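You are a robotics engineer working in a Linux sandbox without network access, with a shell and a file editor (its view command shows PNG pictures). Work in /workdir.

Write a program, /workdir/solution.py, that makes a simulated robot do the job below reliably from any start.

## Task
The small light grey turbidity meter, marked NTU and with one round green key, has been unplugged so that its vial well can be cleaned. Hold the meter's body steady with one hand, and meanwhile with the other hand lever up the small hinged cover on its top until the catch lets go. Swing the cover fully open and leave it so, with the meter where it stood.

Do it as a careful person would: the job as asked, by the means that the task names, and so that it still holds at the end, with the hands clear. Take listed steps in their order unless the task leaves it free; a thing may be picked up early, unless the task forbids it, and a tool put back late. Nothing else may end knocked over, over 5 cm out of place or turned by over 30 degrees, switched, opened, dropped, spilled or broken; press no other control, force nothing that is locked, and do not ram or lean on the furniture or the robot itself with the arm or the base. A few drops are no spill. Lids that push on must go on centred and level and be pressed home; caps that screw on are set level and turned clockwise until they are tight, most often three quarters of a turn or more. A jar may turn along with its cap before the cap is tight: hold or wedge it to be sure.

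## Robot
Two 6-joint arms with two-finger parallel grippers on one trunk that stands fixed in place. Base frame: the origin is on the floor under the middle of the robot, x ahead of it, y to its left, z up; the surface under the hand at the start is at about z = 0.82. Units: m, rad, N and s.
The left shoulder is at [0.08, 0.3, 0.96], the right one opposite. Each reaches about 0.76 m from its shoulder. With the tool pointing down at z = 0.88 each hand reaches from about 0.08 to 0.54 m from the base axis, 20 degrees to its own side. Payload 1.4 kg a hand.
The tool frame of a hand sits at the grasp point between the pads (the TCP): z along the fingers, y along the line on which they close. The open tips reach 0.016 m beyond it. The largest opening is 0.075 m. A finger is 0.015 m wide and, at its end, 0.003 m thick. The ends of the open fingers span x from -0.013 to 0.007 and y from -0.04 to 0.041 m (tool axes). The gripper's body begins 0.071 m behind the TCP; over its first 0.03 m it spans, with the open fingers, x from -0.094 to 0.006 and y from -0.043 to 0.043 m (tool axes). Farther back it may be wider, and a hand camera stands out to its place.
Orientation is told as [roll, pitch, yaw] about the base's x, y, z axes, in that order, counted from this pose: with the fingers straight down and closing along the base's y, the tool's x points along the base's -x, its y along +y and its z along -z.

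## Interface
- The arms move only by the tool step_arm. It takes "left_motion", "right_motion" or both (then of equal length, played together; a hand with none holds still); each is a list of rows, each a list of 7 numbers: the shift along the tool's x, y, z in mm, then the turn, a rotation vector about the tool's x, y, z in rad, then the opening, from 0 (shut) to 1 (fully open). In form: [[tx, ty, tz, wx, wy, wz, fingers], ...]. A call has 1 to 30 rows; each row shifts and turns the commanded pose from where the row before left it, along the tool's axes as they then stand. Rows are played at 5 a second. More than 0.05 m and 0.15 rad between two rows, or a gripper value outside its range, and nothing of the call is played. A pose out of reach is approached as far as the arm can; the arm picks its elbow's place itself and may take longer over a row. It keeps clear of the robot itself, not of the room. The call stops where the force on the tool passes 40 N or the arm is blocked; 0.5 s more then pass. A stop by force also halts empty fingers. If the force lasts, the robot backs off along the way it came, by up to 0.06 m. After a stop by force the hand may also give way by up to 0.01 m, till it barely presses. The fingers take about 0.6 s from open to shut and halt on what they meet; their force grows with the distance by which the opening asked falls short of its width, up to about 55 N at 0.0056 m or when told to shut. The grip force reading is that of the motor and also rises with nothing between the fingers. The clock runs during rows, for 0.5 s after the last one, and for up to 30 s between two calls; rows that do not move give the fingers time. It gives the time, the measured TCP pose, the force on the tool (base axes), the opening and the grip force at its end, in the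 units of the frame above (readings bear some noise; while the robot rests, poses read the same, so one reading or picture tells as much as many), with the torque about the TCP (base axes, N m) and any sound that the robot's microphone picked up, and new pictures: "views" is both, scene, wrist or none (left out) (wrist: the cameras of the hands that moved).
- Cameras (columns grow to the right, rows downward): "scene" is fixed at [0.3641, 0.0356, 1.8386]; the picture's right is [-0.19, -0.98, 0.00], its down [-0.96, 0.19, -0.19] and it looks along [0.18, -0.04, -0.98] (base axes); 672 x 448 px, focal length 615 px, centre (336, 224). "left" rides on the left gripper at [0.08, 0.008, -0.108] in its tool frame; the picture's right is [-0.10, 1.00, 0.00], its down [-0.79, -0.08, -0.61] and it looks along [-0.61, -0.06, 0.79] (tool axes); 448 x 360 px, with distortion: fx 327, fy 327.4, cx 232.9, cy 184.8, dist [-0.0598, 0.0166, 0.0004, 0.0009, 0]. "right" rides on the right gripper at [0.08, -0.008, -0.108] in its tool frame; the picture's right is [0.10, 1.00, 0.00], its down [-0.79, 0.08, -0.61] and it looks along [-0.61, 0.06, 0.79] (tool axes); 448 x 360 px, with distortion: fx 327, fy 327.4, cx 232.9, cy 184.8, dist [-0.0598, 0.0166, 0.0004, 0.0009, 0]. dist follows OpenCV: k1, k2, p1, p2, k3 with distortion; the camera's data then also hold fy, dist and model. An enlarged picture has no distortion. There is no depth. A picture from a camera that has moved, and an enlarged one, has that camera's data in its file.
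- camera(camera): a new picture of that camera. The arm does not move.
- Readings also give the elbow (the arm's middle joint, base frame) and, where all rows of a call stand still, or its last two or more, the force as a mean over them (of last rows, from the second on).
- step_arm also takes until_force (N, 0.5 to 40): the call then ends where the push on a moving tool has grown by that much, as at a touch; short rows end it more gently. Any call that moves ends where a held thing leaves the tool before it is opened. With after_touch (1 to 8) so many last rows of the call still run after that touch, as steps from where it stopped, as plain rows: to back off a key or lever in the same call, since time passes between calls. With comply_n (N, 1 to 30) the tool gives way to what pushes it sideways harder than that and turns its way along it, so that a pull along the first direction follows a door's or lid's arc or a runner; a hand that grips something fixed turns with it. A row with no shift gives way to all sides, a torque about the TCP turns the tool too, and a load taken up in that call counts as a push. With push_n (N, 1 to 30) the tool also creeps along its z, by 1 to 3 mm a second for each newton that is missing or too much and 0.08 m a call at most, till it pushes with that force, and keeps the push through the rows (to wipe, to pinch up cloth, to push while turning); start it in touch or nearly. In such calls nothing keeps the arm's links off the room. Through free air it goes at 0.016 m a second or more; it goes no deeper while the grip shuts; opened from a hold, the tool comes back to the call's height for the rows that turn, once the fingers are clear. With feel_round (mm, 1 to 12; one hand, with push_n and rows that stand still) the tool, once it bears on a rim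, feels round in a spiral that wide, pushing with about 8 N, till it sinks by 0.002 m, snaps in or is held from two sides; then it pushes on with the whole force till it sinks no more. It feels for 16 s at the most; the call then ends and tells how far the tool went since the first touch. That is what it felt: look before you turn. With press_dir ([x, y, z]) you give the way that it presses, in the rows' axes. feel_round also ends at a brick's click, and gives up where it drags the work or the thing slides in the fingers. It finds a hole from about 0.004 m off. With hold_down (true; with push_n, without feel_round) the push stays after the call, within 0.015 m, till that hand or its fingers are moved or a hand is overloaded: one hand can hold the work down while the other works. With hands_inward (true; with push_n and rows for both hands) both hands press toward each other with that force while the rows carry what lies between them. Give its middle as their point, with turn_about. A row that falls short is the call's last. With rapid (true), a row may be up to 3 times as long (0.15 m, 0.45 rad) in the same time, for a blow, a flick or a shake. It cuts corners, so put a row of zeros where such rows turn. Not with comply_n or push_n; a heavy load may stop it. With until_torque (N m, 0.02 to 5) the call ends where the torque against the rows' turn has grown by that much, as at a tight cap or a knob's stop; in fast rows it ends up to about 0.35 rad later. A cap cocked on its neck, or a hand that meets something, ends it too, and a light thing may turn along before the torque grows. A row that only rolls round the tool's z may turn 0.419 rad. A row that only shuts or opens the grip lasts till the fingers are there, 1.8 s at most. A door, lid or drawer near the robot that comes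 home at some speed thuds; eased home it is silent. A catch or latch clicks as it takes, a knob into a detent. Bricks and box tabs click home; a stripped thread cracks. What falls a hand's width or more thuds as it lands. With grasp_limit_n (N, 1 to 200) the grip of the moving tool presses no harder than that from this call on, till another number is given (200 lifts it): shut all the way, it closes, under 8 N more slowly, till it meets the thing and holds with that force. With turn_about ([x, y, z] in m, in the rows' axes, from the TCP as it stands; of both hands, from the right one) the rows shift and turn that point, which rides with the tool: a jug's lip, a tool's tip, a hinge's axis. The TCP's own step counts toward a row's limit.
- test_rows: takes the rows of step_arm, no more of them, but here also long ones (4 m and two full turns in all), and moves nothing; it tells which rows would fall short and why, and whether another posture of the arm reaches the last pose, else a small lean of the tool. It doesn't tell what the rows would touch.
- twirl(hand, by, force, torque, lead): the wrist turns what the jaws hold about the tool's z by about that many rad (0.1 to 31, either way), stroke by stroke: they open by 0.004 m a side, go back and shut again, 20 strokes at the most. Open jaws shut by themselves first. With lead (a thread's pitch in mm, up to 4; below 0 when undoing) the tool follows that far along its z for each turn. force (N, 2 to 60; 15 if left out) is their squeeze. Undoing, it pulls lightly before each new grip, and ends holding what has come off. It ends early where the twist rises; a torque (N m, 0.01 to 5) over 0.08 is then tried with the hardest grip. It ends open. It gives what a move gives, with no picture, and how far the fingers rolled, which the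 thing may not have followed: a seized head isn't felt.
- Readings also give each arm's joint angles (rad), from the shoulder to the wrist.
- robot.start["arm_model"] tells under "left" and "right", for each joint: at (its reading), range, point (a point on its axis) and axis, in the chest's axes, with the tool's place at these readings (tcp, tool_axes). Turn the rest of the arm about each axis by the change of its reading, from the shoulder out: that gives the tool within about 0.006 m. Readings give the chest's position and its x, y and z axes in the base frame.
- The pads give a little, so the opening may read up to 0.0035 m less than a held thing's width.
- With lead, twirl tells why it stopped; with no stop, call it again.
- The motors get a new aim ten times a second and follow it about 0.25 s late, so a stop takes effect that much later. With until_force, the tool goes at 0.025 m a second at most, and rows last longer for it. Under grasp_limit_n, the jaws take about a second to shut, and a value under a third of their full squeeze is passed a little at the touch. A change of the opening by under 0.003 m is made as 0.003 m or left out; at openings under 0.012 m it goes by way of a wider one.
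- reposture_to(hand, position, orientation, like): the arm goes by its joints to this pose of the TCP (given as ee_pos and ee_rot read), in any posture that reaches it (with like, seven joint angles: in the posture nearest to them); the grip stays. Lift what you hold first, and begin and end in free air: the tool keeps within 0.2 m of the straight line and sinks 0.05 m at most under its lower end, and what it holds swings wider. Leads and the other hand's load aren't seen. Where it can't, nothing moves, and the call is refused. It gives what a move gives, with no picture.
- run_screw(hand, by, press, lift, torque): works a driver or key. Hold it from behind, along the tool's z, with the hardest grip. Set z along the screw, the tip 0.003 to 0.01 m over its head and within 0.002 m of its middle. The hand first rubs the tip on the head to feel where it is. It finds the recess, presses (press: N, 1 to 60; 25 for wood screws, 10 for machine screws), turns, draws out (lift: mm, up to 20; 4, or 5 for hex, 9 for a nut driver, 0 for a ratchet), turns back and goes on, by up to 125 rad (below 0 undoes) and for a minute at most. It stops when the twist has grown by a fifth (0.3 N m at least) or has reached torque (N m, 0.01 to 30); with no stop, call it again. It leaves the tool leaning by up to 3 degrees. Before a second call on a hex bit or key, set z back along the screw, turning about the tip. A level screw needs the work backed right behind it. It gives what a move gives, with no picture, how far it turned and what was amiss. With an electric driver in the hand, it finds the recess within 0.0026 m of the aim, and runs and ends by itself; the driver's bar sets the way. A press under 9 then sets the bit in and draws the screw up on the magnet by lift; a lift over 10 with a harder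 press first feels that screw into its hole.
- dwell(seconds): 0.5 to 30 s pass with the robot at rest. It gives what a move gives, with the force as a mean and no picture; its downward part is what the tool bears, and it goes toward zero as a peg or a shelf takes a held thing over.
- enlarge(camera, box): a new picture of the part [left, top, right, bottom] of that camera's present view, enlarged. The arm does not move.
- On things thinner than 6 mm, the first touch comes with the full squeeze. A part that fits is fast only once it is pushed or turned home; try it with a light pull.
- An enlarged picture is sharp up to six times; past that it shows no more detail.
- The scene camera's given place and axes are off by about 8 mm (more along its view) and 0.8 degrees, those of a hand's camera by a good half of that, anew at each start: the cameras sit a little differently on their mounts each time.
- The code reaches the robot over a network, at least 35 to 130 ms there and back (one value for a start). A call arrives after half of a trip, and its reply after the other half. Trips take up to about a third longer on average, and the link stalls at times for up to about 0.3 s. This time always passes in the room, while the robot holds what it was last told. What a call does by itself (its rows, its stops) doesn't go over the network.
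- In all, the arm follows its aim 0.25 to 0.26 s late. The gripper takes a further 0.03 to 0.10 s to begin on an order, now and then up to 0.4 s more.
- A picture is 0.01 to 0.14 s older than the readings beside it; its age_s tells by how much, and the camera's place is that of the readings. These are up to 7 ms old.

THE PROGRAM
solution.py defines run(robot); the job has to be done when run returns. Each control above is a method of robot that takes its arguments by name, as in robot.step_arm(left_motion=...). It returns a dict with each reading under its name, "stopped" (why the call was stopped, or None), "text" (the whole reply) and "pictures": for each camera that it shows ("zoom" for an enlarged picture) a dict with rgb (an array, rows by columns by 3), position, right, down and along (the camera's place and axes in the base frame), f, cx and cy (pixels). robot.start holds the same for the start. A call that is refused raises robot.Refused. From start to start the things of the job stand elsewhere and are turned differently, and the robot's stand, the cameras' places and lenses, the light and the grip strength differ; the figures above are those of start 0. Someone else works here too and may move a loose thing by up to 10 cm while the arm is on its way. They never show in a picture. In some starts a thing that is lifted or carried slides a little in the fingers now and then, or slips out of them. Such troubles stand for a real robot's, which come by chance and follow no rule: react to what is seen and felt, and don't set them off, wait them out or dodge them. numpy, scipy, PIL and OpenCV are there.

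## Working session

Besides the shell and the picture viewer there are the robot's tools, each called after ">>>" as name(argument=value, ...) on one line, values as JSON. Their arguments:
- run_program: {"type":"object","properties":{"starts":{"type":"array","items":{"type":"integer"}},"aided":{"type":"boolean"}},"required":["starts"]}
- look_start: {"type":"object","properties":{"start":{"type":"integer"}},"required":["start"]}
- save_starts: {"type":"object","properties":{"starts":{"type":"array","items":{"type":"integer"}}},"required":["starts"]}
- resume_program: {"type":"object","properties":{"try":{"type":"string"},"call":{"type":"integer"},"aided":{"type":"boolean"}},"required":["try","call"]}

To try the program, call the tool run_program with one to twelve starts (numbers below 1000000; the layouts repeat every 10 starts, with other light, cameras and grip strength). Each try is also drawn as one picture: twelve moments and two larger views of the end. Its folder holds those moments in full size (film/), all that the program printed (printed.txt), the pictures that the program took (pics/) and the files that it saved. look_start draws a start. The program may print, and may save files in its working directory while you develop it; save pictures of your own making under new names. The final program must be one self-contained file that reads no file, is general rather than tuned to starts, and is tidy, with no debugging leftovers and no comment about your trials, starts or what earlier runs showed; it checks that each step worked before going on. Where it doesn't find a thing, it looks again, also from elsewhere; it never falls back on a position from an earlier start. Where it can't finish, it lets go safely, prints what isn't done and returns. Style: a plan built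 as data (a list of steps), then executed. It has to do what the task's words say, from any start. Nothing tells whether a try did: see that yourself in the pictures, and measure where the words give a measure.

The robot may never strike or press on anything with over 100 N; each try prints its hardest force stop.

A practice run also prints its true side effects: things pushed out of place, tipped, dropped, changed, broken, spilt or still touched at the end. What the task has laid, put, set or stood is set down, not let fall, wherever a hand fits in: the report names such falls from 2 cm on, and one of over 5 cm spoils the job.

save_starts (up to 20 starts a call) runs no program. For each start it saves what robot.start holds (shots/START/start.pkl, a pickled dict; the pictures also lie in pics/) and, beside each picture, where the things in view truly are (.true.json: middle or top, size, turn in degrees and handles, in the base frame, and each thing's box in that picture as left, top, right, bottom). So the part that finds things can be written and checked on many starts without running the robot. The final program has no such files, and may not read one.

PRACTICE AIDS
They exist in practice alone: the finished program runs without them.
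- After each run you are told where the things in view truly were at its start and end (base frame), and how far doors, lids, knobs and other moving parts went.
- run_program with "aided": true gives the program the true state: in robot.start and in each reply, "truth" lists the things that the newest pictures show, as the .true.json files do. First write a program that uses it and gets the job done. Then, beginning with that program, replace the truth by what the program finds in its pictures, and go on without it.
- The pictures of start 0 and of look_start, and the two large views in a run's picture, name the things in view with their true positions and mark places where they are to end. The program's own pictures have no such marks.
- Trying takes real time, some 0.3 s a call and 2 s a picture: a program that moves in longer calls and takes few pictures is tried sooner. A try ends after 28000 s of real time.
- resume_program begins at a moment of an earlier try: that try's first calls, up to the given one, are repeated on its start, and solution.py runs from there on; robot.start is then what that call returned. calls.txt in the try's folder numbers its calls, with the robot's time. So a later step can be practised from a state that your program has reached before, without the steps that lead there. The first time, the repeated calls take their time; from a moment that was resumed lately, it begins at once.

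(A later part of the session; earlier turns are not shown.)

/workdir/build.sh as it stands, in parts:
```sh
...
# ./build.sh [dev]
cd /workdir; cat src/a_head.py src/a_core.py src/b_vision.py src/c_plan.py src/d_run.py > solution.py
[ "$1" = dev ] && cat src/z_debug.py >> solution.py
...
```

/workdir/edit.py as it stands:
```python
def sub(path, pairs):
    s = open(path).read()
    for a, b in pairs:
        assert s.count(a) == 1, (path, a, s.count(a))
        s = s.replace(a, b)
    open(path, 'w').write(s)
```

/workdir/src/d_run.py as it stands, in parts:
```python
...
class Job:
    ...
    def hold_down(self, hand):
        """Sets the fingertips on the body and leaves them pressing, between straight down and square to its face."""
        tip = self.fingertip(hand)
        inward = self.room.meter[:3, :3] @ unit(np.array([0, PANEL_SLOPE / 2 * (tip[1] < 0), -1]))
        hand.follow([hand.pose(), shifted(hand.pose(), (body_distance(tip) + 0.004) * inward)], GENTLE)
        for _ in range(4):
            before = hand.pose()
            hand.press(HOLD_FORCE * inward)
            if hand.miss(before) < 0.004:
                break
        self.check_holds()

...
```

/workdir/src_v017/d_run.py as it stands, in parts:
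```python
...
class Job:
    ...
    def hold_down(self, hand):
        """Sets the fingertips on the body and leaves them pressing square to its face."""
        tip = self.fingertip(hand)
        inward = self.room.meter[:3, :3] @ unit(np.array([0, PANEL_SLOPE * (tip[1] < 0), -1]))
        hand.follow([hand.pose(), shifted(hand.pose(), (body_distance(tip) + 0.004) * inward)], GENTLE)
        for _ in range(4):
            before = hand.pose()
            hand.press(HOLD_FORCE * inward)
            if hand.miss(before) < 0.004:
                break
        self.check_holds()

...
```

```bash
cd /workdir && python - <<'E'
from edit import sub
sub('src/d_run.py', [
('''leaves them pressing, between straight down and square to its face."""''', '''leaves them pressing square to its face."""'''),
('PANEL_SLOPE / 2 * (tip', 'PANEL_SLOPE * (tip'),
])
E
for s in 38 58 68; do echo == $s; sed -n '/ pinch /,/ swing /p' runs/022_start$s/debug.txt | cut -c1-130; done
```

```text
== 38
 50 t96 cpu0.0 pinch right w 0.0086 F [-1.4 -0.9  0.1] holdF [2.7 1.8 8.8] angle 0
        follow #51 right want [-63.9 -93.3  -1.4] miss [ 2.7  3.  13.2] 3.2deg F [ 5.5  3.5 -0.7]
        follow #52 right want [ -4.9  -6.2 -16.3] miss [ 3.3  4.  14.4] 3.5deg F [ 4.1  3.7 -1.3]
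        follow #53 right want [ -5.5  -7.3 -17.5] miss [ 3.2  4.  14.7] 3.6deg F [ 4.6  3.5 -0.6]
        follow #54 right want [ -5.3  -7.2 -17.9] miss [ 3.   3.9 14.9] 3.6deg F [ 3.9  4.3 -0.7]
        follow #55 right want [ -5.2  -7.1 -18. ] miss [ 3.5  4.5 15.2] 3.8deg F [ 4.8  3.3 -0.3]
        follow #56 right want [ -5.7  -7.8 -18.3] miss [ 4.5  6.4 17.3] 3.9deg F [ 9.5  7.3 -0.6]
        follow #57 right want [ -6.7  -9.6 -20.5] miss [ 5.   8.5 20.2] 4.4deg F [10.4  9.  -1.4]
        follow #58 right want [ -7.1 -11.7 -23.3] miss [ 5.7 10.7 23.2] 5.1deg F [11.3 10.3 -0.9]
 58 t112 cpu0.0 swing right w 0.0083 F [11.3 10.3 -0.9] holdF [1.7 2.  9.2] angle 90
== 58
 49 t94 cpu0.0 pinch right w 0.0089 F [0.8 1.7 2.1] holdF [2.1 2.  8.5] angle 0
        follow #50 right want [-65.5 -93.8   1. ] miss [2.6 1.8 9.1] 2.2deg F [ 6.2  4.2 -0.5]
        follow #51 right want [ -4.9  -5.  -12.3] miss [2.4 1.4 9.6] 2.4deg F [ 5.5  4.4 -1.6]
        follow #52 right want [ -4.6  -4.6 -12.7] miss [2.6 1.4 9.4] 2.4deg F [ 5.2  4.7 -1.8]
        follow #53 right want [ -4.8  -4.6 -12.5] miss [ 3.4  2.  10.1] 2.4deg F [ 5.8  5.1 -1.1]
        follow #54 right want [ -5.6  -5.2 -13.3] miss [ 4.5  4.4 12.4] 2.6deg F [ 8.2  8.8 -0.3]
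        follow #55 right want [ -6.7  -7.6 -15.5] miss [ 5.   6.5 15.6] 3.3deg F [ 9.   8.7 -0.9]
 55 t106 cpu0.0 swing right w 0.0085 F [ 9.   8.7 -0.9] holdF [2.6 2.6 9.6] angle 90
== 68
 49 t97 cpu0.0 pinch right w 0.0087 F [-2.7 -2.4 -0.7] holdF [-0.2  1.9 11.4] angle 0
        follow #50 right want [-64.9 -94.6  -1. ] miss [ 2.9  3.6 11.8] 2.3deg F [ 5.2  4.8 -1.1]
        follow #51 right want [ -5.1  -6.8 -14.9] miss [ 2.5  3.7 12.1] 2.3deg F [ 4.5  3.8 -0.6]
        follow #52 right want [ -4.6  -7.  -15.2] miss [ 2.5  3.6 12. ] 2.3deg F [ 4.7  4.4 -0.9]
        follow #53 right want [ -4.7  -6.8 -15.2] miss [ 2.8  3.5 12.4] 2.3deg F [ 4.3  3.9 -0.4]
        follow #54 right want [ -5.   -6.7 -15.5] miss [ 3.6  5.  13.8] 2.5deg F [ 7.6  7.  -0.6]
        follow #55 right want [ -5.7  -8.3 -16.9] miss [ 4.7  7.6 16.7] 3.2deg F [ 9.9  8.7 -1.4]
 55 t109 cpu0.0 swing right w 0.0087 F [ 9.9  8.7 -1.4] holdF [ 0.2  0.7 10.7] angle 90
```

```bash
cd /workdir && cat build.sh && wc -l src/*.py && cat src/a_head.py src/a_core.py
```

```text
#!/bin/sh
# ./build.sh [dev]
cd /workdir; cat src/a_head.py src/a_core.py src/b_vision.py src/c_plan.py src/d_run.py > solution.py
[ "$1" = dev ] && cat src/z_debug.py >> solution.py
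python3 -c "import ast;ast.parse(open('solution.py').read())"; wc -l solution.py
  207 src/a_core.py
    7 src/a_head.py
  416 src/b_vision.py
  289 src/c_plan.py
  470 src/d_run.py
   21 src/e1.py
   36 src/e2.py
   31 src/e3.py
   35 src/e4.py
   26 src/e5.py
   16 src/f_longhold.py
    3 src/f_lookout.py
   31 src/f_mixed.py
    8 src/f_noise.py
   11 src/f_plugend.py
   21 src/f_track.py
   76 src/x_lib.py
   85 src/z_debug.py
 1789 total
"""Opens the turbidity meter's cover with one hand while the other hand holds the meter's body down.

The meter is found by fitting its outline to the scene picture, and each hand is then corrected by the same fit in
its own camera's picture. The work goes in rounds: look, choose a hold and a stroke that both arms can reach, build
the list of steps, execute it, clear the hands. A stroke pinches the cover's handle and carries it along its arc;
where the arm cannot follow all the way, the next round pushes the raised cover on to its stop.
"""
from collections import namedtuple

import cv2
import numpy as np
from scipy.sparse.csgraph import dijkstra
from scipy.spatial.distance import cdist
from scipy.spatial.transform import Rotation, Slerp

BENCH_Z = 0.82
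HANDS = ("left", "right")
FULL_OPENING = 0.075
POINTING_DOWN = np.diag([-1.0, 1.0, -1.0])


# ---------------------------------------------------------------- poses

def rot(axis, angle):
    """Rotation matrices about the x (0), y (1) or z (2) axis, for an array of angles."""
    angle = np.asarray(angle, float)
    i, j = (axis + 1) % 3, (axis + 2) % 3
    R = np.zeros(angle.shape + (3, 3))
    R[..., axis, axis] = 1
    R[..., i, i] = R[..., j, j] = np.cos(angle)
    R[..., j, i] = np.sin(angle)
    R[..., i, j] = -R[..., j, i]
    return R


def pose(R=np.eye(3), p=(0, 0, 0)):
    R, p = np.asarray(R, float), np.asarray(p, float)
    T = np.zeros(np.broadcast_shapes(R.shape[:-2], p.shape[:-1]) + (4, 4))
    T[..., :3, :3], T[..., :3, 3], T[..., 3, 3] = R, p, 1
    return T


def inverse(T):
    return np.linalg.inv(T)


def apply(T, points):
    return np.asarray(points) @ np.swapaxes(T[..., :3, :3], -1, -2) + T[..., None, :3, 3]


def shifted(T, shift):
    return pose(T[..., :3, :3], T[..., :3, 3] + shift)


def turn_between(A, B):
    """Rotation vector, in base axes, that takes the axes of A to those of B."""
    return Rotation.from_matrix(B[:3, :3] @ A[:3, :3].T).as_rotvec()


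def turn_matrix(vector):
    return Rotation.from_rotvec(vector).as_matrix()


def unit(v):
    return v / np.linalg.norm(v, axis=-1, keepdims=True)


# ---------------------------------------------------------------- the meter
# Meter frame: origin under its middle, x to the right of someone facing the keys, y to the rear.

PANEL_TOP, PANEL_SLOPE, DECK_Z = 0.083, 0.35, 0.045
PIVOT = np.array([0.0, 0.097, 0.089])
BAR = np.array([0.0, 0.040, 0.146])
BAR_HALF, BAR_RADIUS = 0.020, 0.0042
BAR_WAY = unit(np.cross(BAR - PIVOT, [1.0, 0.0, 0.0]))  # which way the bar sets off as the cover opens
TOWER = np.array([[-0.0543, 0.0057, 0.0], [0.0543, 0.1143, 0.085]])
COVER = np.array([[-0.0347, 0.0253, 0.0865], [0.0347, 0.0947, 0.1196]])
DECK = np.array([[-0.1, 0.0, 0.004], [0.1, 0.125, DECK_Z]])
CONSOLE = np.array([[-0.1, -0.125, 0.004], [0.1, 0.005, PANEL_TOP]])
BOW = np.array([[-0.0245, 0.0355, 0.118], [0.0245, 0.0445, 0.1505]])
FULLY_OPEN = np.radians(90)


def on_panel(x, y, lift=0.0):
    return np.array([x, y, PANEL_TOP + PANEL_SLOPE * y + lift])


def cover_pose(angle):
    """Where the cover's points go, in the meter frame, when it is open by this angle."""
    R = rot(0, -np.asarray(angle))
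    return pose(R, PIVOT - R @ PIVOT)


def box_distance(points, box):
    d = np.maximum(box[0] - points, points - box[1])
    return np.linalg.norm(np.maximum(d, 0), axis=-1) + np.minimum(d.max(-1), 0)


def body_distance(points):
    slope = (points[..., 2] - PANEL_TOP - PANEL_SLOPE * points[..., 1]) / np.hypot(1, PANEL_SLOPE)
    console = np.maximum(box_distance(points, CONSOLE), slope)
    return np.minimum(console, np.minimum(box_distance(points, DECK), box_distance(points, TOWER)))


# ---------------------------------------------------------------- the arms

# Spheres (x, y, z, radius) in the tool frame; a finger's y is counted from its pad.
FINGER = np.array([
    [0.003, 0.002, 0.014, 0.002], [-0.007, 0.002, 0.014, 0.002],
    [0.003, 0.003, 0.000, 0.003], [-0.017, 0.003, 0.000, 0.003],
    [0.002, 0.005, -0.016, 0.006], [-0.013, 0.005, -0.016, 0.006], [-0.028, 0.005, -0.016, 0.006],
    [0.000, 0.009, -0.036, 0.010], [-0.022, 0.009, -0.036, 0.010], [-0.044, 0.008, -0.036, 0.009],
    [-0.002, 0.014, -0.058, 0.014], [-0.030, 0.014, -0.058, 0.014], [-0.058, 0.012, -0.058, 0.012],
    [-0.088, 0.010, -0.060, 0.010], [0.002, 0.036, -0.066, 0.009], [-0.088, 0.036, -0.066, 0.009]])
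PALM = np.array(
    [[x, y, -0.079, 0.012] for x in (0.0, -0.044, -0.086) for y in (-0.034, 0.0, 0.034)]
    + [[-0.044, 0, z, 0.031] for z in (-0.105, -0.135, -0.166)]
    + [[-0.083, 0, -0.098, 0.018]]
    + [[x, 0, -0.118, 0.010] for x in (0.005, 0.030, 0.055)] + [[0.088, 0, -0.118, 0.024]])
FINGERTIP = np.array([0.0, 0.0, 0.016])
CAMERA_AT = np.array([0.08, 0.0, -0.108])
CAMERA_ALONG = np.array([-0.61, 0.0, 0.79])
LINK_RADII = np.array([0.036, 0.042, 0.038, 0.036, 0.036, 0.036, 0.045, 0.04, 0.04])
RADII = np.r_[FINGER[:, 3], FINGER[:, 3], PALM[:, 3], LINK_RADII]
BEHIND_TCP = -np.r_[FINGER[:, 2], FINGER[:, 2], PALM[:, 2], -np.ones(len(LINK_RADII))]
NEAR_TIP, ON_FINGER = BEHIND_TCP < 0.02, BEHIND_TCP < 0.04
STIFFNESS = np.array([80.0, 80.0, 80.0, 10.0, 10.0, 10.0])  # of the joints, N m per rad
MOST_LEAD = 0.07  # an aim much farther beyond the fingertips counts as a blocked arm


def gripper_spheres(T, opening):
    finger = FINGER[:, :3] + np.asarray(opening)[..., None, None] * [0, 0.5, 0]
    return np.concatenate([apply(T, finger), apply(T, finger * [1, -1, 1]), apply(T, PALM[:, :3])], -2)


class Arm:
    """Closed-form kinematics of one arm, with its measures taken from the robot's arm model."""

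    def __init__(self, name, start):
        model = start["arm_model"][name]
        point = np.array(model["point"]) + start["chest position"]
        axis, at = np.array(model["axis"]), model["at"]
        wrist = point[6] + axis[6] * ((point[5] - point[6]) @ axis[6])
        upper, fore = point[3] - point[1], point[4] - point[3]
        self.name = name
        self.side = np.sign(axis[0][2])
        self.base = np.r_[point[0][:2], point[1][2]]
        self.shoulder = np.linalg.norm(point[1] - self.base)
        self.upper, self.fore = np.linalg.norm(upper), np.linalg.norm(fore)
        self.knuckle = np.linalg.norm(wrist - point[4])
        self.crook = at[3] - np.arccos(unit(upper) @ unit(fore))
        self.wrist = np.array(model["tool_axes"]) @ (wrist - model["tcp"] - start["chest position"])
        self.range = np.delete(np.array(model["range"]), 2, axis=0)

    def joints(self, T, least_bend=0.0):
        """Joint angles for tool poses, and how far each posture stays from the arm's limits (rad, or 0.1 m)."""
        R = T[..., :3, :3]
        w = T[..., :3, 3] + R @ self.wrist - self.base
        heading = np.arctan2(w[..., 1], w[..., 0])
        M = rot(2, -heading) @ R @ POINTING_DOWN
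        pitch = np.arctan2(M[..., 0, 2], M[..., 2, 2]) + np.pi
        yaw = -np.arcsin(np.clip(M[..., 1, 2], -1, 1))
        roll = np.arctan2(M[..., 1, 0], M[..., 1, 1])
        out = np.hypot(w[..., 0], w[..., 1]) - self.shoulder - self.knuckle * np.sin(pitch)
        up = w[..., 2] - self.knuckle * np.cos(pitch)
        cosine = (out ** 2 + up ** 2 - self.upper ** 2 - self.fore ** 2) / (2 * self.upper * self.fore)
        bend = np.arccos(np.clip(cosine, -1, np.cos(least_bend)))
        lean = np.arctan2(out, up) - np.arctan2(self.fore * np.sin(bend), self.upper + self.fore * np.cos(bend))
        q = np.stack([self.side * heading, lean, bend + self.crook, pitch - lean - bend - self.crook,
                      np.pi / 2 - self.side * yaw, -self.side * roll], -1)
        spare = np.minimum(q - self.range[:, 0], self.range[:, 1] - q).min(-1)
        stretch = (self.upper + self.fore - np.hypot(out, up) - 0.004) / 0.1
        return q, np.minimum(spare, np.minimum(stretch, 1.3 - np.abs(yaw)))

    def chain(self, q):
        """Tool poses for joint angles, and the centres of the spheres that cover the links."""
        H = rot(2, self.side * q[..., 0])

        def along(angle):
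            return H[..., 0] * np.sin(angle)[..., None] + H[..., 2] * np.cos(angle)[..., None]

        pitch = q[..., 1] + q[..., 2] + q[..., 3]
        shoulder = self.base + self.shoulder * H[..., 0]
        elbow = shoulder + self.upper * along(q[..., 1])
        knuckle = elbow + self.fore * along(q[..., 1] + q[..., 2] - self.crook)
        wrist = knuckle + self.knuckle * along(pitch)
        R = (H @ rot(1, pitch - np.pi) @ rot(0, -self.side * (q[..., 4] - np.pi / 2))
             @ rot(2, -self.side * q[..., 5]) @ POINTING_DOWN)
        links = [wrist + 0.05 * along(pitch - np.pi / 2)]
        links += [knuckle + k * (elbow - knuckle) for k in np.linspace(0, 1, 6)]
        links += [elbow + k * (shoulder - elbow) for k in (0.3, 0.6)]
        return pose(R, wrist - R @ self.wrist), np.stack(links, -2)

    def give(self, q, force):
        """How far the soft joints yield to a force at the fingertips, and the share of it that the arm can exert."""
        tips = apply(self.chain(q[..., None, :] + 1e-4 * np.eye(7, 6))[0], [FINGERTIP])[..., 0, :]
        levers = (tips[..., :6, :] - tips[..., 6:, :]) / 1e-4
        angles = levers @ force / STIFFNESS
        lead = np.linalg.norm((angles[..., None] * levers).sum(-2), axis=-1)
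        return angles, MOST_LEAD / np.maximum(lead, MOST_LEAD)

    def spheres(self, q, opening):
        T, links = self.chain(q)
        return np.concatenate([gripper_spheres(T, opening), links], -2)


def limbs(spheres):
    """Splits an arm's spheres, with their radii, into roughly convex groups."""
    n = len(FINGER)
    cuts = [0, n, 2 * n, 2 * n + 13, 2 * n + len(PALM), len(RADII) - 2, len(RADII)]
    groups = [np.arange(a, b) for a, b in zip(cuts, cuts[1:])]
    groups[0], groups[1] = groups[0][:-2], groups[1][:-2]
    groups[-1] = np.r_[groups[-1][0] - 1, groups[-1]]
    return [(spheres[g], RADII[g]) for g in groups]
```

```bash
cd /workdir && cat src/d_run.py
```

```text
# ---------------------------------------------------------------- the robot

BRISK, GENTLE = 0.02, 0.005  # metres a row
TRAIL = np.radians([0.2, 0.75, 0.4, 0.5, 0.3, 0.3])  # how far friction keeps each joint behind its aim
LEAST_BEND = 0.42  # of the elbow: with a straighter one the arm strays from its aim
STILL_SHUT, OPEN_ENOUGH = np.radians([6, 88])
ROUNDS = 8


class Setback(Exception):
    """A step did not go as planned."""


def even_steps(path, pace):
    """Tool poses at even steps, no longer than pace, along a path."""
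    turns, places = Rotation.from_matrix(path[:, :3, :3]), path[:, :3, 3]
    effort = np.maximum(np.linalg.norm(np.diff(places, axis=0), axis=1) / pace,
                        (turns[:-1].inv() * turns[1:]).magnitude() / min(0.1, 12 * pace))
    marks = np.r_[0, np.cumsum(effort + 1e-6)]
    times = np.linspace(0, marks[-1], int(marks[-1]) + 2)
    return pose(Slerp(marks, turns)(times).as_matrix(),
                np.stack([np.interp(times, marks, column) for column in places.T], -1))


class Link:
    """Calls the robot and keeps its newest readings."""

    def __init__(self, robot):
        self.robot, self.readings = robot, dict(robot.start)

    def call(self, control, **arguments):
        try:
            reply = getattr(self.robot, control)(**arguments)
        except self.robot.Refused as refusal:
            raise Setback(f"{control} was refused: {refusal}")
        self.readings.update(reply)
        return reply

    def view(self, camera):
        return View(self.call("camera", camera=camera)["pictures"][camera])


class Hand:
    """One arm with its gripper and camera. Its poses are the motors' readings, corrected by what its camera saw."""

    def __init__(self, name, link):
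        self.name, self.link, self.arm = name, link, Arm(name, link.readings)
        self.opening = FULL_OPENING
        self.mount = inverse(self.read_pose()) @ View(link.readings["pictures"][name]).camera
        heading = np.arctan2(self.reading("ee_pos")[1] - self.arm.base[1], 0.3)
        self.rest_posture = np.array([self.arm.side * heading, -0.7, 2.4, 0.45, np.pi / 2, 0.0])
        inward = rot(2, 0.35 * self.arm.side) @ rot(1, -0.15) @ POINTING_DOWN
        self.lookout_posture = self.arm.joints(pose(inward, [0.29, -0.16 * self.arm.side, BENCH_Z + 0.21]))[0]
        self.calibrated = False
        self.task = None
        self.slack = np.zeros(6)  # on which side of its friction each joint stands, -1 to 1
        self.anchor()
        self.forget_sighting()

    def forget_sighting(self):
        self.turn_error, self.place_error, self.doubt = np.eye(3), np.zeros(3), 1.0

    def reading(self, what):
        return np.array(self.link.readings[f"{self.name}_{what}"])

    def read_pose(self):
        return pose(Rotation.from_euler("xyz", self.reading("ee_rot")).as_matrix() @ POINTING_DOWN,
                    self.reading("ee_pos"))

    def pose(self):
        T = self.read_pose()
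        return pose(self.turn_error @ T[:3, :3], T[:3, 3] + self.place_error)

    def correct(self, true_pose):
        T = self.read_pose()
        self.turn_error, self.place_error = true_pose[:3, :3] @ T[:3, :3].T, true_pose[:3, 3] - T[:3, 3]
        self.doubt = 0.4

    def spheres(self):
        links = self.arm.chain(np.delete(self.reading("joint angles"), 2))[1]
        return np.r_[gripper_spheres(self.pose(), self.reading("width")), links]

    def is_holder(self):
        return self.task is not None and self.task.kind == "hold"

    def miss(self, target):
        return np.linalg.norm(self.pose()[:3, 3] - target[:3, 3])

    def posture(self):
        return self.arm.joints(self.read_pose())[0]

    def anchor(self):
        """Takes the hand to be free of any load, so that later aims count from where it is."""
        self.aim = self.arm.chain(self.posture() + TRAIL * self.slack)[0]

    def still(self, count):
        return [[0, 0, 0, 0, 0, 0, self.opening / FULL_OPENING]] * count

    def play(self, rows, **options):
        for first in range(0, len(rows), 30):
            reply = self.link.call("step_arm", **{f"{self.name}_motion": rows[first:first + 30]}, **options)
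            if reply["stopped"]:
                self.anchor()
                raise Setback(f"the {self.name} hand was stopped: {reply['stopped']}")

    def steer(self, postures, pace):
        """Leads the motors' aim through some postures."""
        path = even_steps(np.r_[self.aim[None], self.arm.chain(postures)[0]], pace)
        steps, self.aim = inverse(path[:-1]) @ path[1:], path[-1]
        rows = np.c_[1000 * steps[:, :3, 3], Rotation.from_matrix(steps[:, :3, :3]).as_rotvec(),
                     np.full(len(steps), self.opening / FULL_OPENING)]
        self.play(rows.tolist() + self.still(1))

    def follow(self, path, pace):
        """Aims along a path of poses, with each joint led by as much as it trails."""
        path = even_steps(np.asarray(path), pace)
        as_read = pose(self.turn_error.T @ path[:, :3, :3], path[:, :3, 3] - self.place_error)
        postures = self.arm.joints(as_read, LEAST_BEND)[0]
        for posture, change in zip(postures, np.diff(postures, axis=0)):
            self.slack = np.clip(self.slack + 6 * change / TRAIL, -1, 1)
            posture += TRAIL * self.slack
        postures[-1] += TRAIL * self.slack
        self.steer(postures, pace)

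    def move(self, poses, pace):
        """Moves through free air."""
        self.follow([self.pose(), *np.reshape(poses, (-1, 4, 4))], pace)
        self.anchor()

    def creep(self, target, within):
        """Goes straight to a pose in short moves, each of which makes up for the miss of the one before."""
        for waypoint in [*even_steps(np.array([self.pose(), target]), 0.012)[1:], target, target, target]:
            if self.miss(target) < within and np.linalg.norm(turn_between(self.pose(), target)) < 0.04:
                return
            self.follow([self.pose(), waypoint], GENTLE)
            if self.miss(waypoint) > 0.011:
                raise Setback(f"the {self.name} hand is held up")
            self.anchor()
        if self.miss(target) > within + 0.004:
            raise Setback(f"the {self.name} hand does not get to its place")

    def press(self, force):
        """Sets the aim so that the fingertips, staying where they are, exert as much as they can of this force."""
        posture = self.posture()
        give, share = self.arm.give(posture, force)
        self.slack = np.clip(give / TRAIL, -1, 1)
        self.steer(np.array([posture + share * give + TRAIL * self.slack]), 2 * GENTLE)

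    def relax(self):
        self.press(np.zeros(3))

    def set_fingers(self, opening):
        if opening != self.opening:
            self.opening = opening
            self.play(self.still(5), grasp_limit_n=PINCH_FORCE)


# ---------------------------------------------------------------- the steps

class Job:
    """The steps that plans are made of. Each raises a Setback if it did not work."""

    def __init__(self, robot):
        self.link = Link(robot)
        self.hands = {name: Hand(name, self.link) for name in HANDS}
        self.room = Room(*(self.hands[name].reading("ee_pos")[1] for name in ("right", "left")))
        self.leeway = 0.0  # by how much a later look from above may differ from the survey

    def execute(self, steps):
        for step, *arguments in steps:
            step(self, *arguments)

    def attempt(self, steps):
        """Executes a plan and tells whether all of it worked."""
        try:
            self.execute(steps)
        except Setback as setback:
            print(f"Setback: {setback}.")
            return False
        return True

    def other(self, hand):
        return next(other for other in self.hands.values() if other is not hand)

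    def hide_arms(self, view, margin):
        for hand in self.hands.values():
            for centres, radii in limbs(hand.spheres()):
                view.hide(centres, radii + margin)
        return view

    def hand_view(self, hand):
        """A picture from the hand's camera, with the fingers and the other arm masked."""
        view = self.link.view(hand.name)
        view.camera = hand.pose() @ hand.mount
        for centres, radii in limbs(hand.spheres())[:2] + limbs(self.other(hand).spheres()):
            view.hide(centres, radii + 0.002)
        return view

    def scene_view(self):
        return self.hide_arms(self.link.view("scene"), 0.003)

    def look_for_dispenser(self):
        """Looks with the scene camera and, as long as it has not been seen, with the hands' cameras."""
        dispenser = find_dispenser(self.scene_view())
        if dispenser is not None:
            self.room.dispenser = dispenser
        for hand in self.hands.values():
            if self.room.dispenser is None:
                self.room.dispenser = find_dispenser(self.hand_view(hand))

    def rise(self, hand):
        """Lifts a hand from its first place between the glassware."""
        start = hand.pose()
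        rise = max(BENCH_Z + 0.18 - start[2, 3], 0)
        opening, sideways = way_up(hand.arm, self.room, start, rise)
        hand.set_fingers(opening)
        aside = sideways * start[:3, 1]
        hand.move(shifted(start, [0.6 * aside, aside + 0.015 * UP]), GENTLE)
        hand.move(shifted(start, aside + rise * UP), BRISK)

    def travel(self, hand, posture):
        route = find_route(hand.arm, self.room, hand.arm.joints(hand.pose())[0], posture,
                           hand.opening, self.other(hand).spheres())
        if route is None:
            raise Setback(f"the {hand.name} hand has no free way")
        hand.move(route, BRISK)

    def rest(self, hand):
        if hand.miss(hand.arm.chain(hand.rest_posture)[0]) > 0.03:
            self.travel(hand, hand.rest_posture)
        hand.forget_sighting()

    def calibrate_camera(self, hand):
        """Measures once how a hand's camera sits; until that has worked, its given place is used."""
        if not hand.calibrated:
            hand.set_fingers(FULL_OPENING)
            mount, quality = calibrate_mount(self.link.view(hand.name), hand.mount, hand.reading("width"))
            if quality > 0.35:
                hand.mount, hand.calibrated = mount, True

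    def seen_from_above(self):
        """The meter and its cover as the scene camera sees them, or None."""
        view = self.scene_view()
        body = search_meter(view, SEARCH_AREA, self.room.angle, SCENE_DOUBT)
        if body is None:
            return None
        middle = view.project(apply(inverse(body.camera) @ body.meter, [[0, 0.04, 0.09]]))[0]
        half = view.size / 4
        corner = np.clip(middle - half, 0, view.size - 2 * half)
        box = [int(v) for v in (*corner, *(corner + 2 * half))]
        zoom = View(self.link.call("enlarge", camera="scene", box=box)["pictures"]["zoom"])
        return body.meter, sight_cover(self.hide_arms(zoom, 0.003), body).angle

    def seen_from_lookout(self, hand):
        """The meter and its cover as a hand's camera sees them from the bench's edge, or None."""
        hand.set_fingers(FULL_OPENING)
        self.travel(hand, hand.lookout_posture)
        view = self.hand_view(hand)
        self.rest(hand)
        body = search_meter(view, SEARCH_AREA, self.room.angle, HAND_DOUBT)
        return None if body is None else (body.meter, sight_cover(view, body).angle)

    def survey(self):
        """Finds the meter and the cover's angle; where one look fails, it looks again and from elsewhere."""
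        left, right = self.hands.values()
        seen = self.seen_from_above() or self.seen_from_above()
        self.leeway = 0.015 if seen else 0.04
        seen = seen or self.seen_from_lookout(left) or self.seen_from_lookout(right)
        if seen is None:
            raise Setback("the meter is not found")
        self.room.meter, angle = seen
        self.room.angle = min(angle, FULLY_OPEN) if angle > STILL_SHUT else 0.0

    def confirm_meter(self):
        """Notices if the meter has been moved since the survey."""
        view, meter = self.scene_view(), self.room.meter
        there = Sighting(view, view.camera, meter, self.room.angle, SCENE_DOUBT)
        found = search_meter(view, meter[:2, 3:] + [-0.13, 0.13], self.room.angle, SCENE_DOUBT)
        if found is None or found.score < there.score:
            found = there
        moved = np.abs(apply(found.meter, LANDMARKS) - apply(meter, LANDMARKS)).max()
        if found.support > 0.55 and len(found.matched) > 100 and moved > self.leeway:
            self.room.meter = found.meter
            raise Setback("the meter has been moved")

    def come_over(self, hand, option, opening):
        """Brings a hand to the standoff of its task."""
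        hand.set_fingers(opening)
        hand.task = option
        self.travel(hand, hand.arm.joints(self.room.meter @ option.path[0])[0])

    def sight(self, hand):
        """Corrects a hand's pose by its camera's picture of the meter."""
        room = self.room
        for attempt in range(2):
            if attempt:
                hand.doubt = 1.0
                if room.meter_gap(hand.spheres()) > -0.015:
                    hand.move(shifted(hand.pose(), 0.02 * UP - 0.01 * hand.pose()[:3, 2]), GENTLE)
            view = self.hand_view(hand)
            seen = sight_from_hand(view, view.camera, room.meter, room.angle, hand.doubt, 0.05 if room.angle else 0.005)
            if seen is not None and seen.support > 0.45 and len(seen.matched) > 40:
                hand.correct(seen.camera @ inverse(hand.mount))
                return
        raise Setback(f"the {hand.name} camera does not find the meter")

    def approach(self, hand, target, within):
        hand.creep(self.room.meter @ target, within)

    def fingertip(self, hand):
        return apply(inverse(self.room.meter) @ hand.pose(), [FINGERTIP])[0]

    def hold_down(self, hand):
        """Sets the fingertips on the body and leaves them pressing square to its face."""
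        tip = self.fingertip(hand)
        inward = self.room.meter[:3, :3] @ unit(np.array([0, PANEL_SLOPE * (tip[1] < 0), -1]))
        hand.follow([hand.pose(), shifted(hand.pose(), (body_distance(tip) + 0.004) * inward)], GENTLE)
        for _ in range(4):
            before = hand.pose()
            hand.press(HOLD_FORCE * inward)
            if hand.miss(before) < 0.004:
                break
        self.check_holds()

    def check_holds(self):
        for hand in filter(Hand.is_holder, self.hands.values()):
            if abs(body_distance(self.fingertip(hand))) > 0.015 or hand.reading("force")[2] < 3:
                raise Setback(f"the {hand.name} hand does not bear on the meter")

    def pinch(self, hand):
        hand.set_fingers(0.0)
        hand.play(hand.still(2))
        self.check_pinch(hand)

    def check_pinch(self, hand):
        if not 0.004 < hand.reading("width") < 0.022:
            raise Setback("the handle is not between the fingers")

    def swing(self, hand, option):
        """Carries the cover along its arc, then makes up for the arm's lag: to the stop, if that is the aim."""
        work = self.room.meter @ option.path[2:-2]
        onward = unit(work[-1, :3, 3] - work[-2, :3, 3])
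        goal = 0.014 if option.end >= FULLY_OPEN else -0.002
        first_angle = self.room.angle

        def ahead():
            return (hand.pose()[:3, 3] - work[-1, :3, 3]) @ onward

        try:
            hand.follow([hand.pose(), *work[option.kind == "grip":]], GENTLE)
            gains = [np.inf]
            for lead in np.arange(0, 0.04, 0.005):
                before = ahead()
                at_stop = max(gains[-2:]) < 0.002 or (gains[-1] < 0.0013 and before > -0.005)
                if at_stop or before > goal:
                    break
                hand.follow(shifted(work[-1], [lead * onward, (lead + 0.005) * onward]), GENTLE)
                gains.append(ahead() - before)
        finally:
            nearest = np.linalg.norm(work[:, :3, 3] - hand.pose()[:3, 3], axis=1).argmin()
            self.room.angle = np.linspace(first_angle, option.end, len(work))[nearest]

    def withdraw(self, hand):
        """Lets go and backs away from the meter, from any point of the hand's task."""
        if hand.task is not None and self.room.meter_gap(hand.spheres()) < -0.01:
            hand.relax()
            start = hand.pose()
            if hand.task.kind == "grip" and hand.opening < RELEASE_OPENING:
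                hand.set_fingers(RELEASE_OPENING)
                onward = self.room.meter[:3, :3] @ cover_pose(self.room.angle)[:3, :3] @ BAR_WAY
                start = shifted(start, 0.004 * onward)
                hand.move(start, GENTLE)
            last, back, standoff = hand.task.path[-3:]
            first_leg = start[:3, :3] @ (inverse(last) @ back)[:3, 3]
            second_leg = self.room.meter[:3, :3] @ (standoff - back)[:3, 3]
            for shift in (0.3 * first_leg, 0.6 * first_leg, first_leg, first_leg + second_leg):
                hand.move(shifted(start, shift), 2 * GENTLE)
        hand.task = None


# ---------------------------------------------------------------- the plans

def rising_plan(hand):
    return [
        (Job.look_for_dispenser,),
        (Job.rise, hand),
        (Job.rest, hand),
    ]


def clearing_plan(hand):
    return [
        (Job.withdraw, hand),
        (Job.rest, hand),
    ]


def looking_plan(hands):
    return [
        *((Job.calibrate_camera, hand) for hand in hands),
        (Job.look_for_dispenser,),
        (Job.survey,),
    ]


def holding_plan(hand, hold):
    return [
        (Job.come_over, hand, hold, 0.0),
        (Job.confirm_meter,),
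        (Job.sight, hand),
        (Job.approach, hand, hold.path[1], 0.008),
        (Job.confirm_meter,),
        (Job.sight, hand),
        (Job.approach, hand, hold.path[2], 0.004),
        (Job.hold_down, hand),
    ]


def stroke_plan(hand, stroke):
    steps = [
        (Job.come_over, hand, stroke, APPROACH_OPENING if stroke.kind == "grip" else 0.0),
        (Job.sight, hand),
        (Job.approach, hand, stroke.path[1], 0.003),
        (Job.sight, hand),
        (Job.approach, hand, stroke.path[1], 0.003),
    ]
    if stroke.kind == "push":
        return steps + [
            (Job.check_holds,),
            (Job.swing, hand, stroke),
        ]
    return steps + [
        (Job.approach, hand, stroke.path[2], 0.002),
        (Job.sight, hand),
        (Job.approach, hand, stroke.path[2], 0.002),
        (Job.check_holds,),
        (Job.pinch, hand),
        (Job.swing, hand, stroke),
        (Job.check_pinch, hand),
    ]


def run(robot):
    job = Job(robot)
    hands, tried = list(job.hands.values()), []
    for hand in hands:
        job.attempt(rising_plan(hand))
    for rounds_left in range(ROUNDS, -1, -1):
        cleared = [job.attempt(clearing_plan(hand)) for hand in sorted(hands, key=Hand.is_holder)]
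        if not (all(cleared) and job.attempt(looking_plan(hands))):
            continue
        if job.room.angle >= OPEN_ENOUGH:
            print("The cover is fully open and the hands are clear.")
            return
        if not rounds_left:
            break
        stroke, hold = choose_stroke_and_hold([hand.arm for hand in hands], job.room, tried)
        if stroke is None:
            print("The arms cannot reach the meter's body and its cover together.")
            break
        tried += filter(None, (stroke, hold))
        steps = holding_plan(job.hands[hold.hand], hold) if hold else []
        job.attempt(steps + stroke_plan(job.hands[stroke.hand], stroke))
    if job.room.meter is None:
        print("Not done: the meter has not been found, so its cover has not been opened.")
    else:
        print(f"Not done: the cover is open by about {np.degrees(job.room.angle):.0f} of 90 degrees"
              f"{'' if all(cleared) else ', and the hands are not clear'}.")
```

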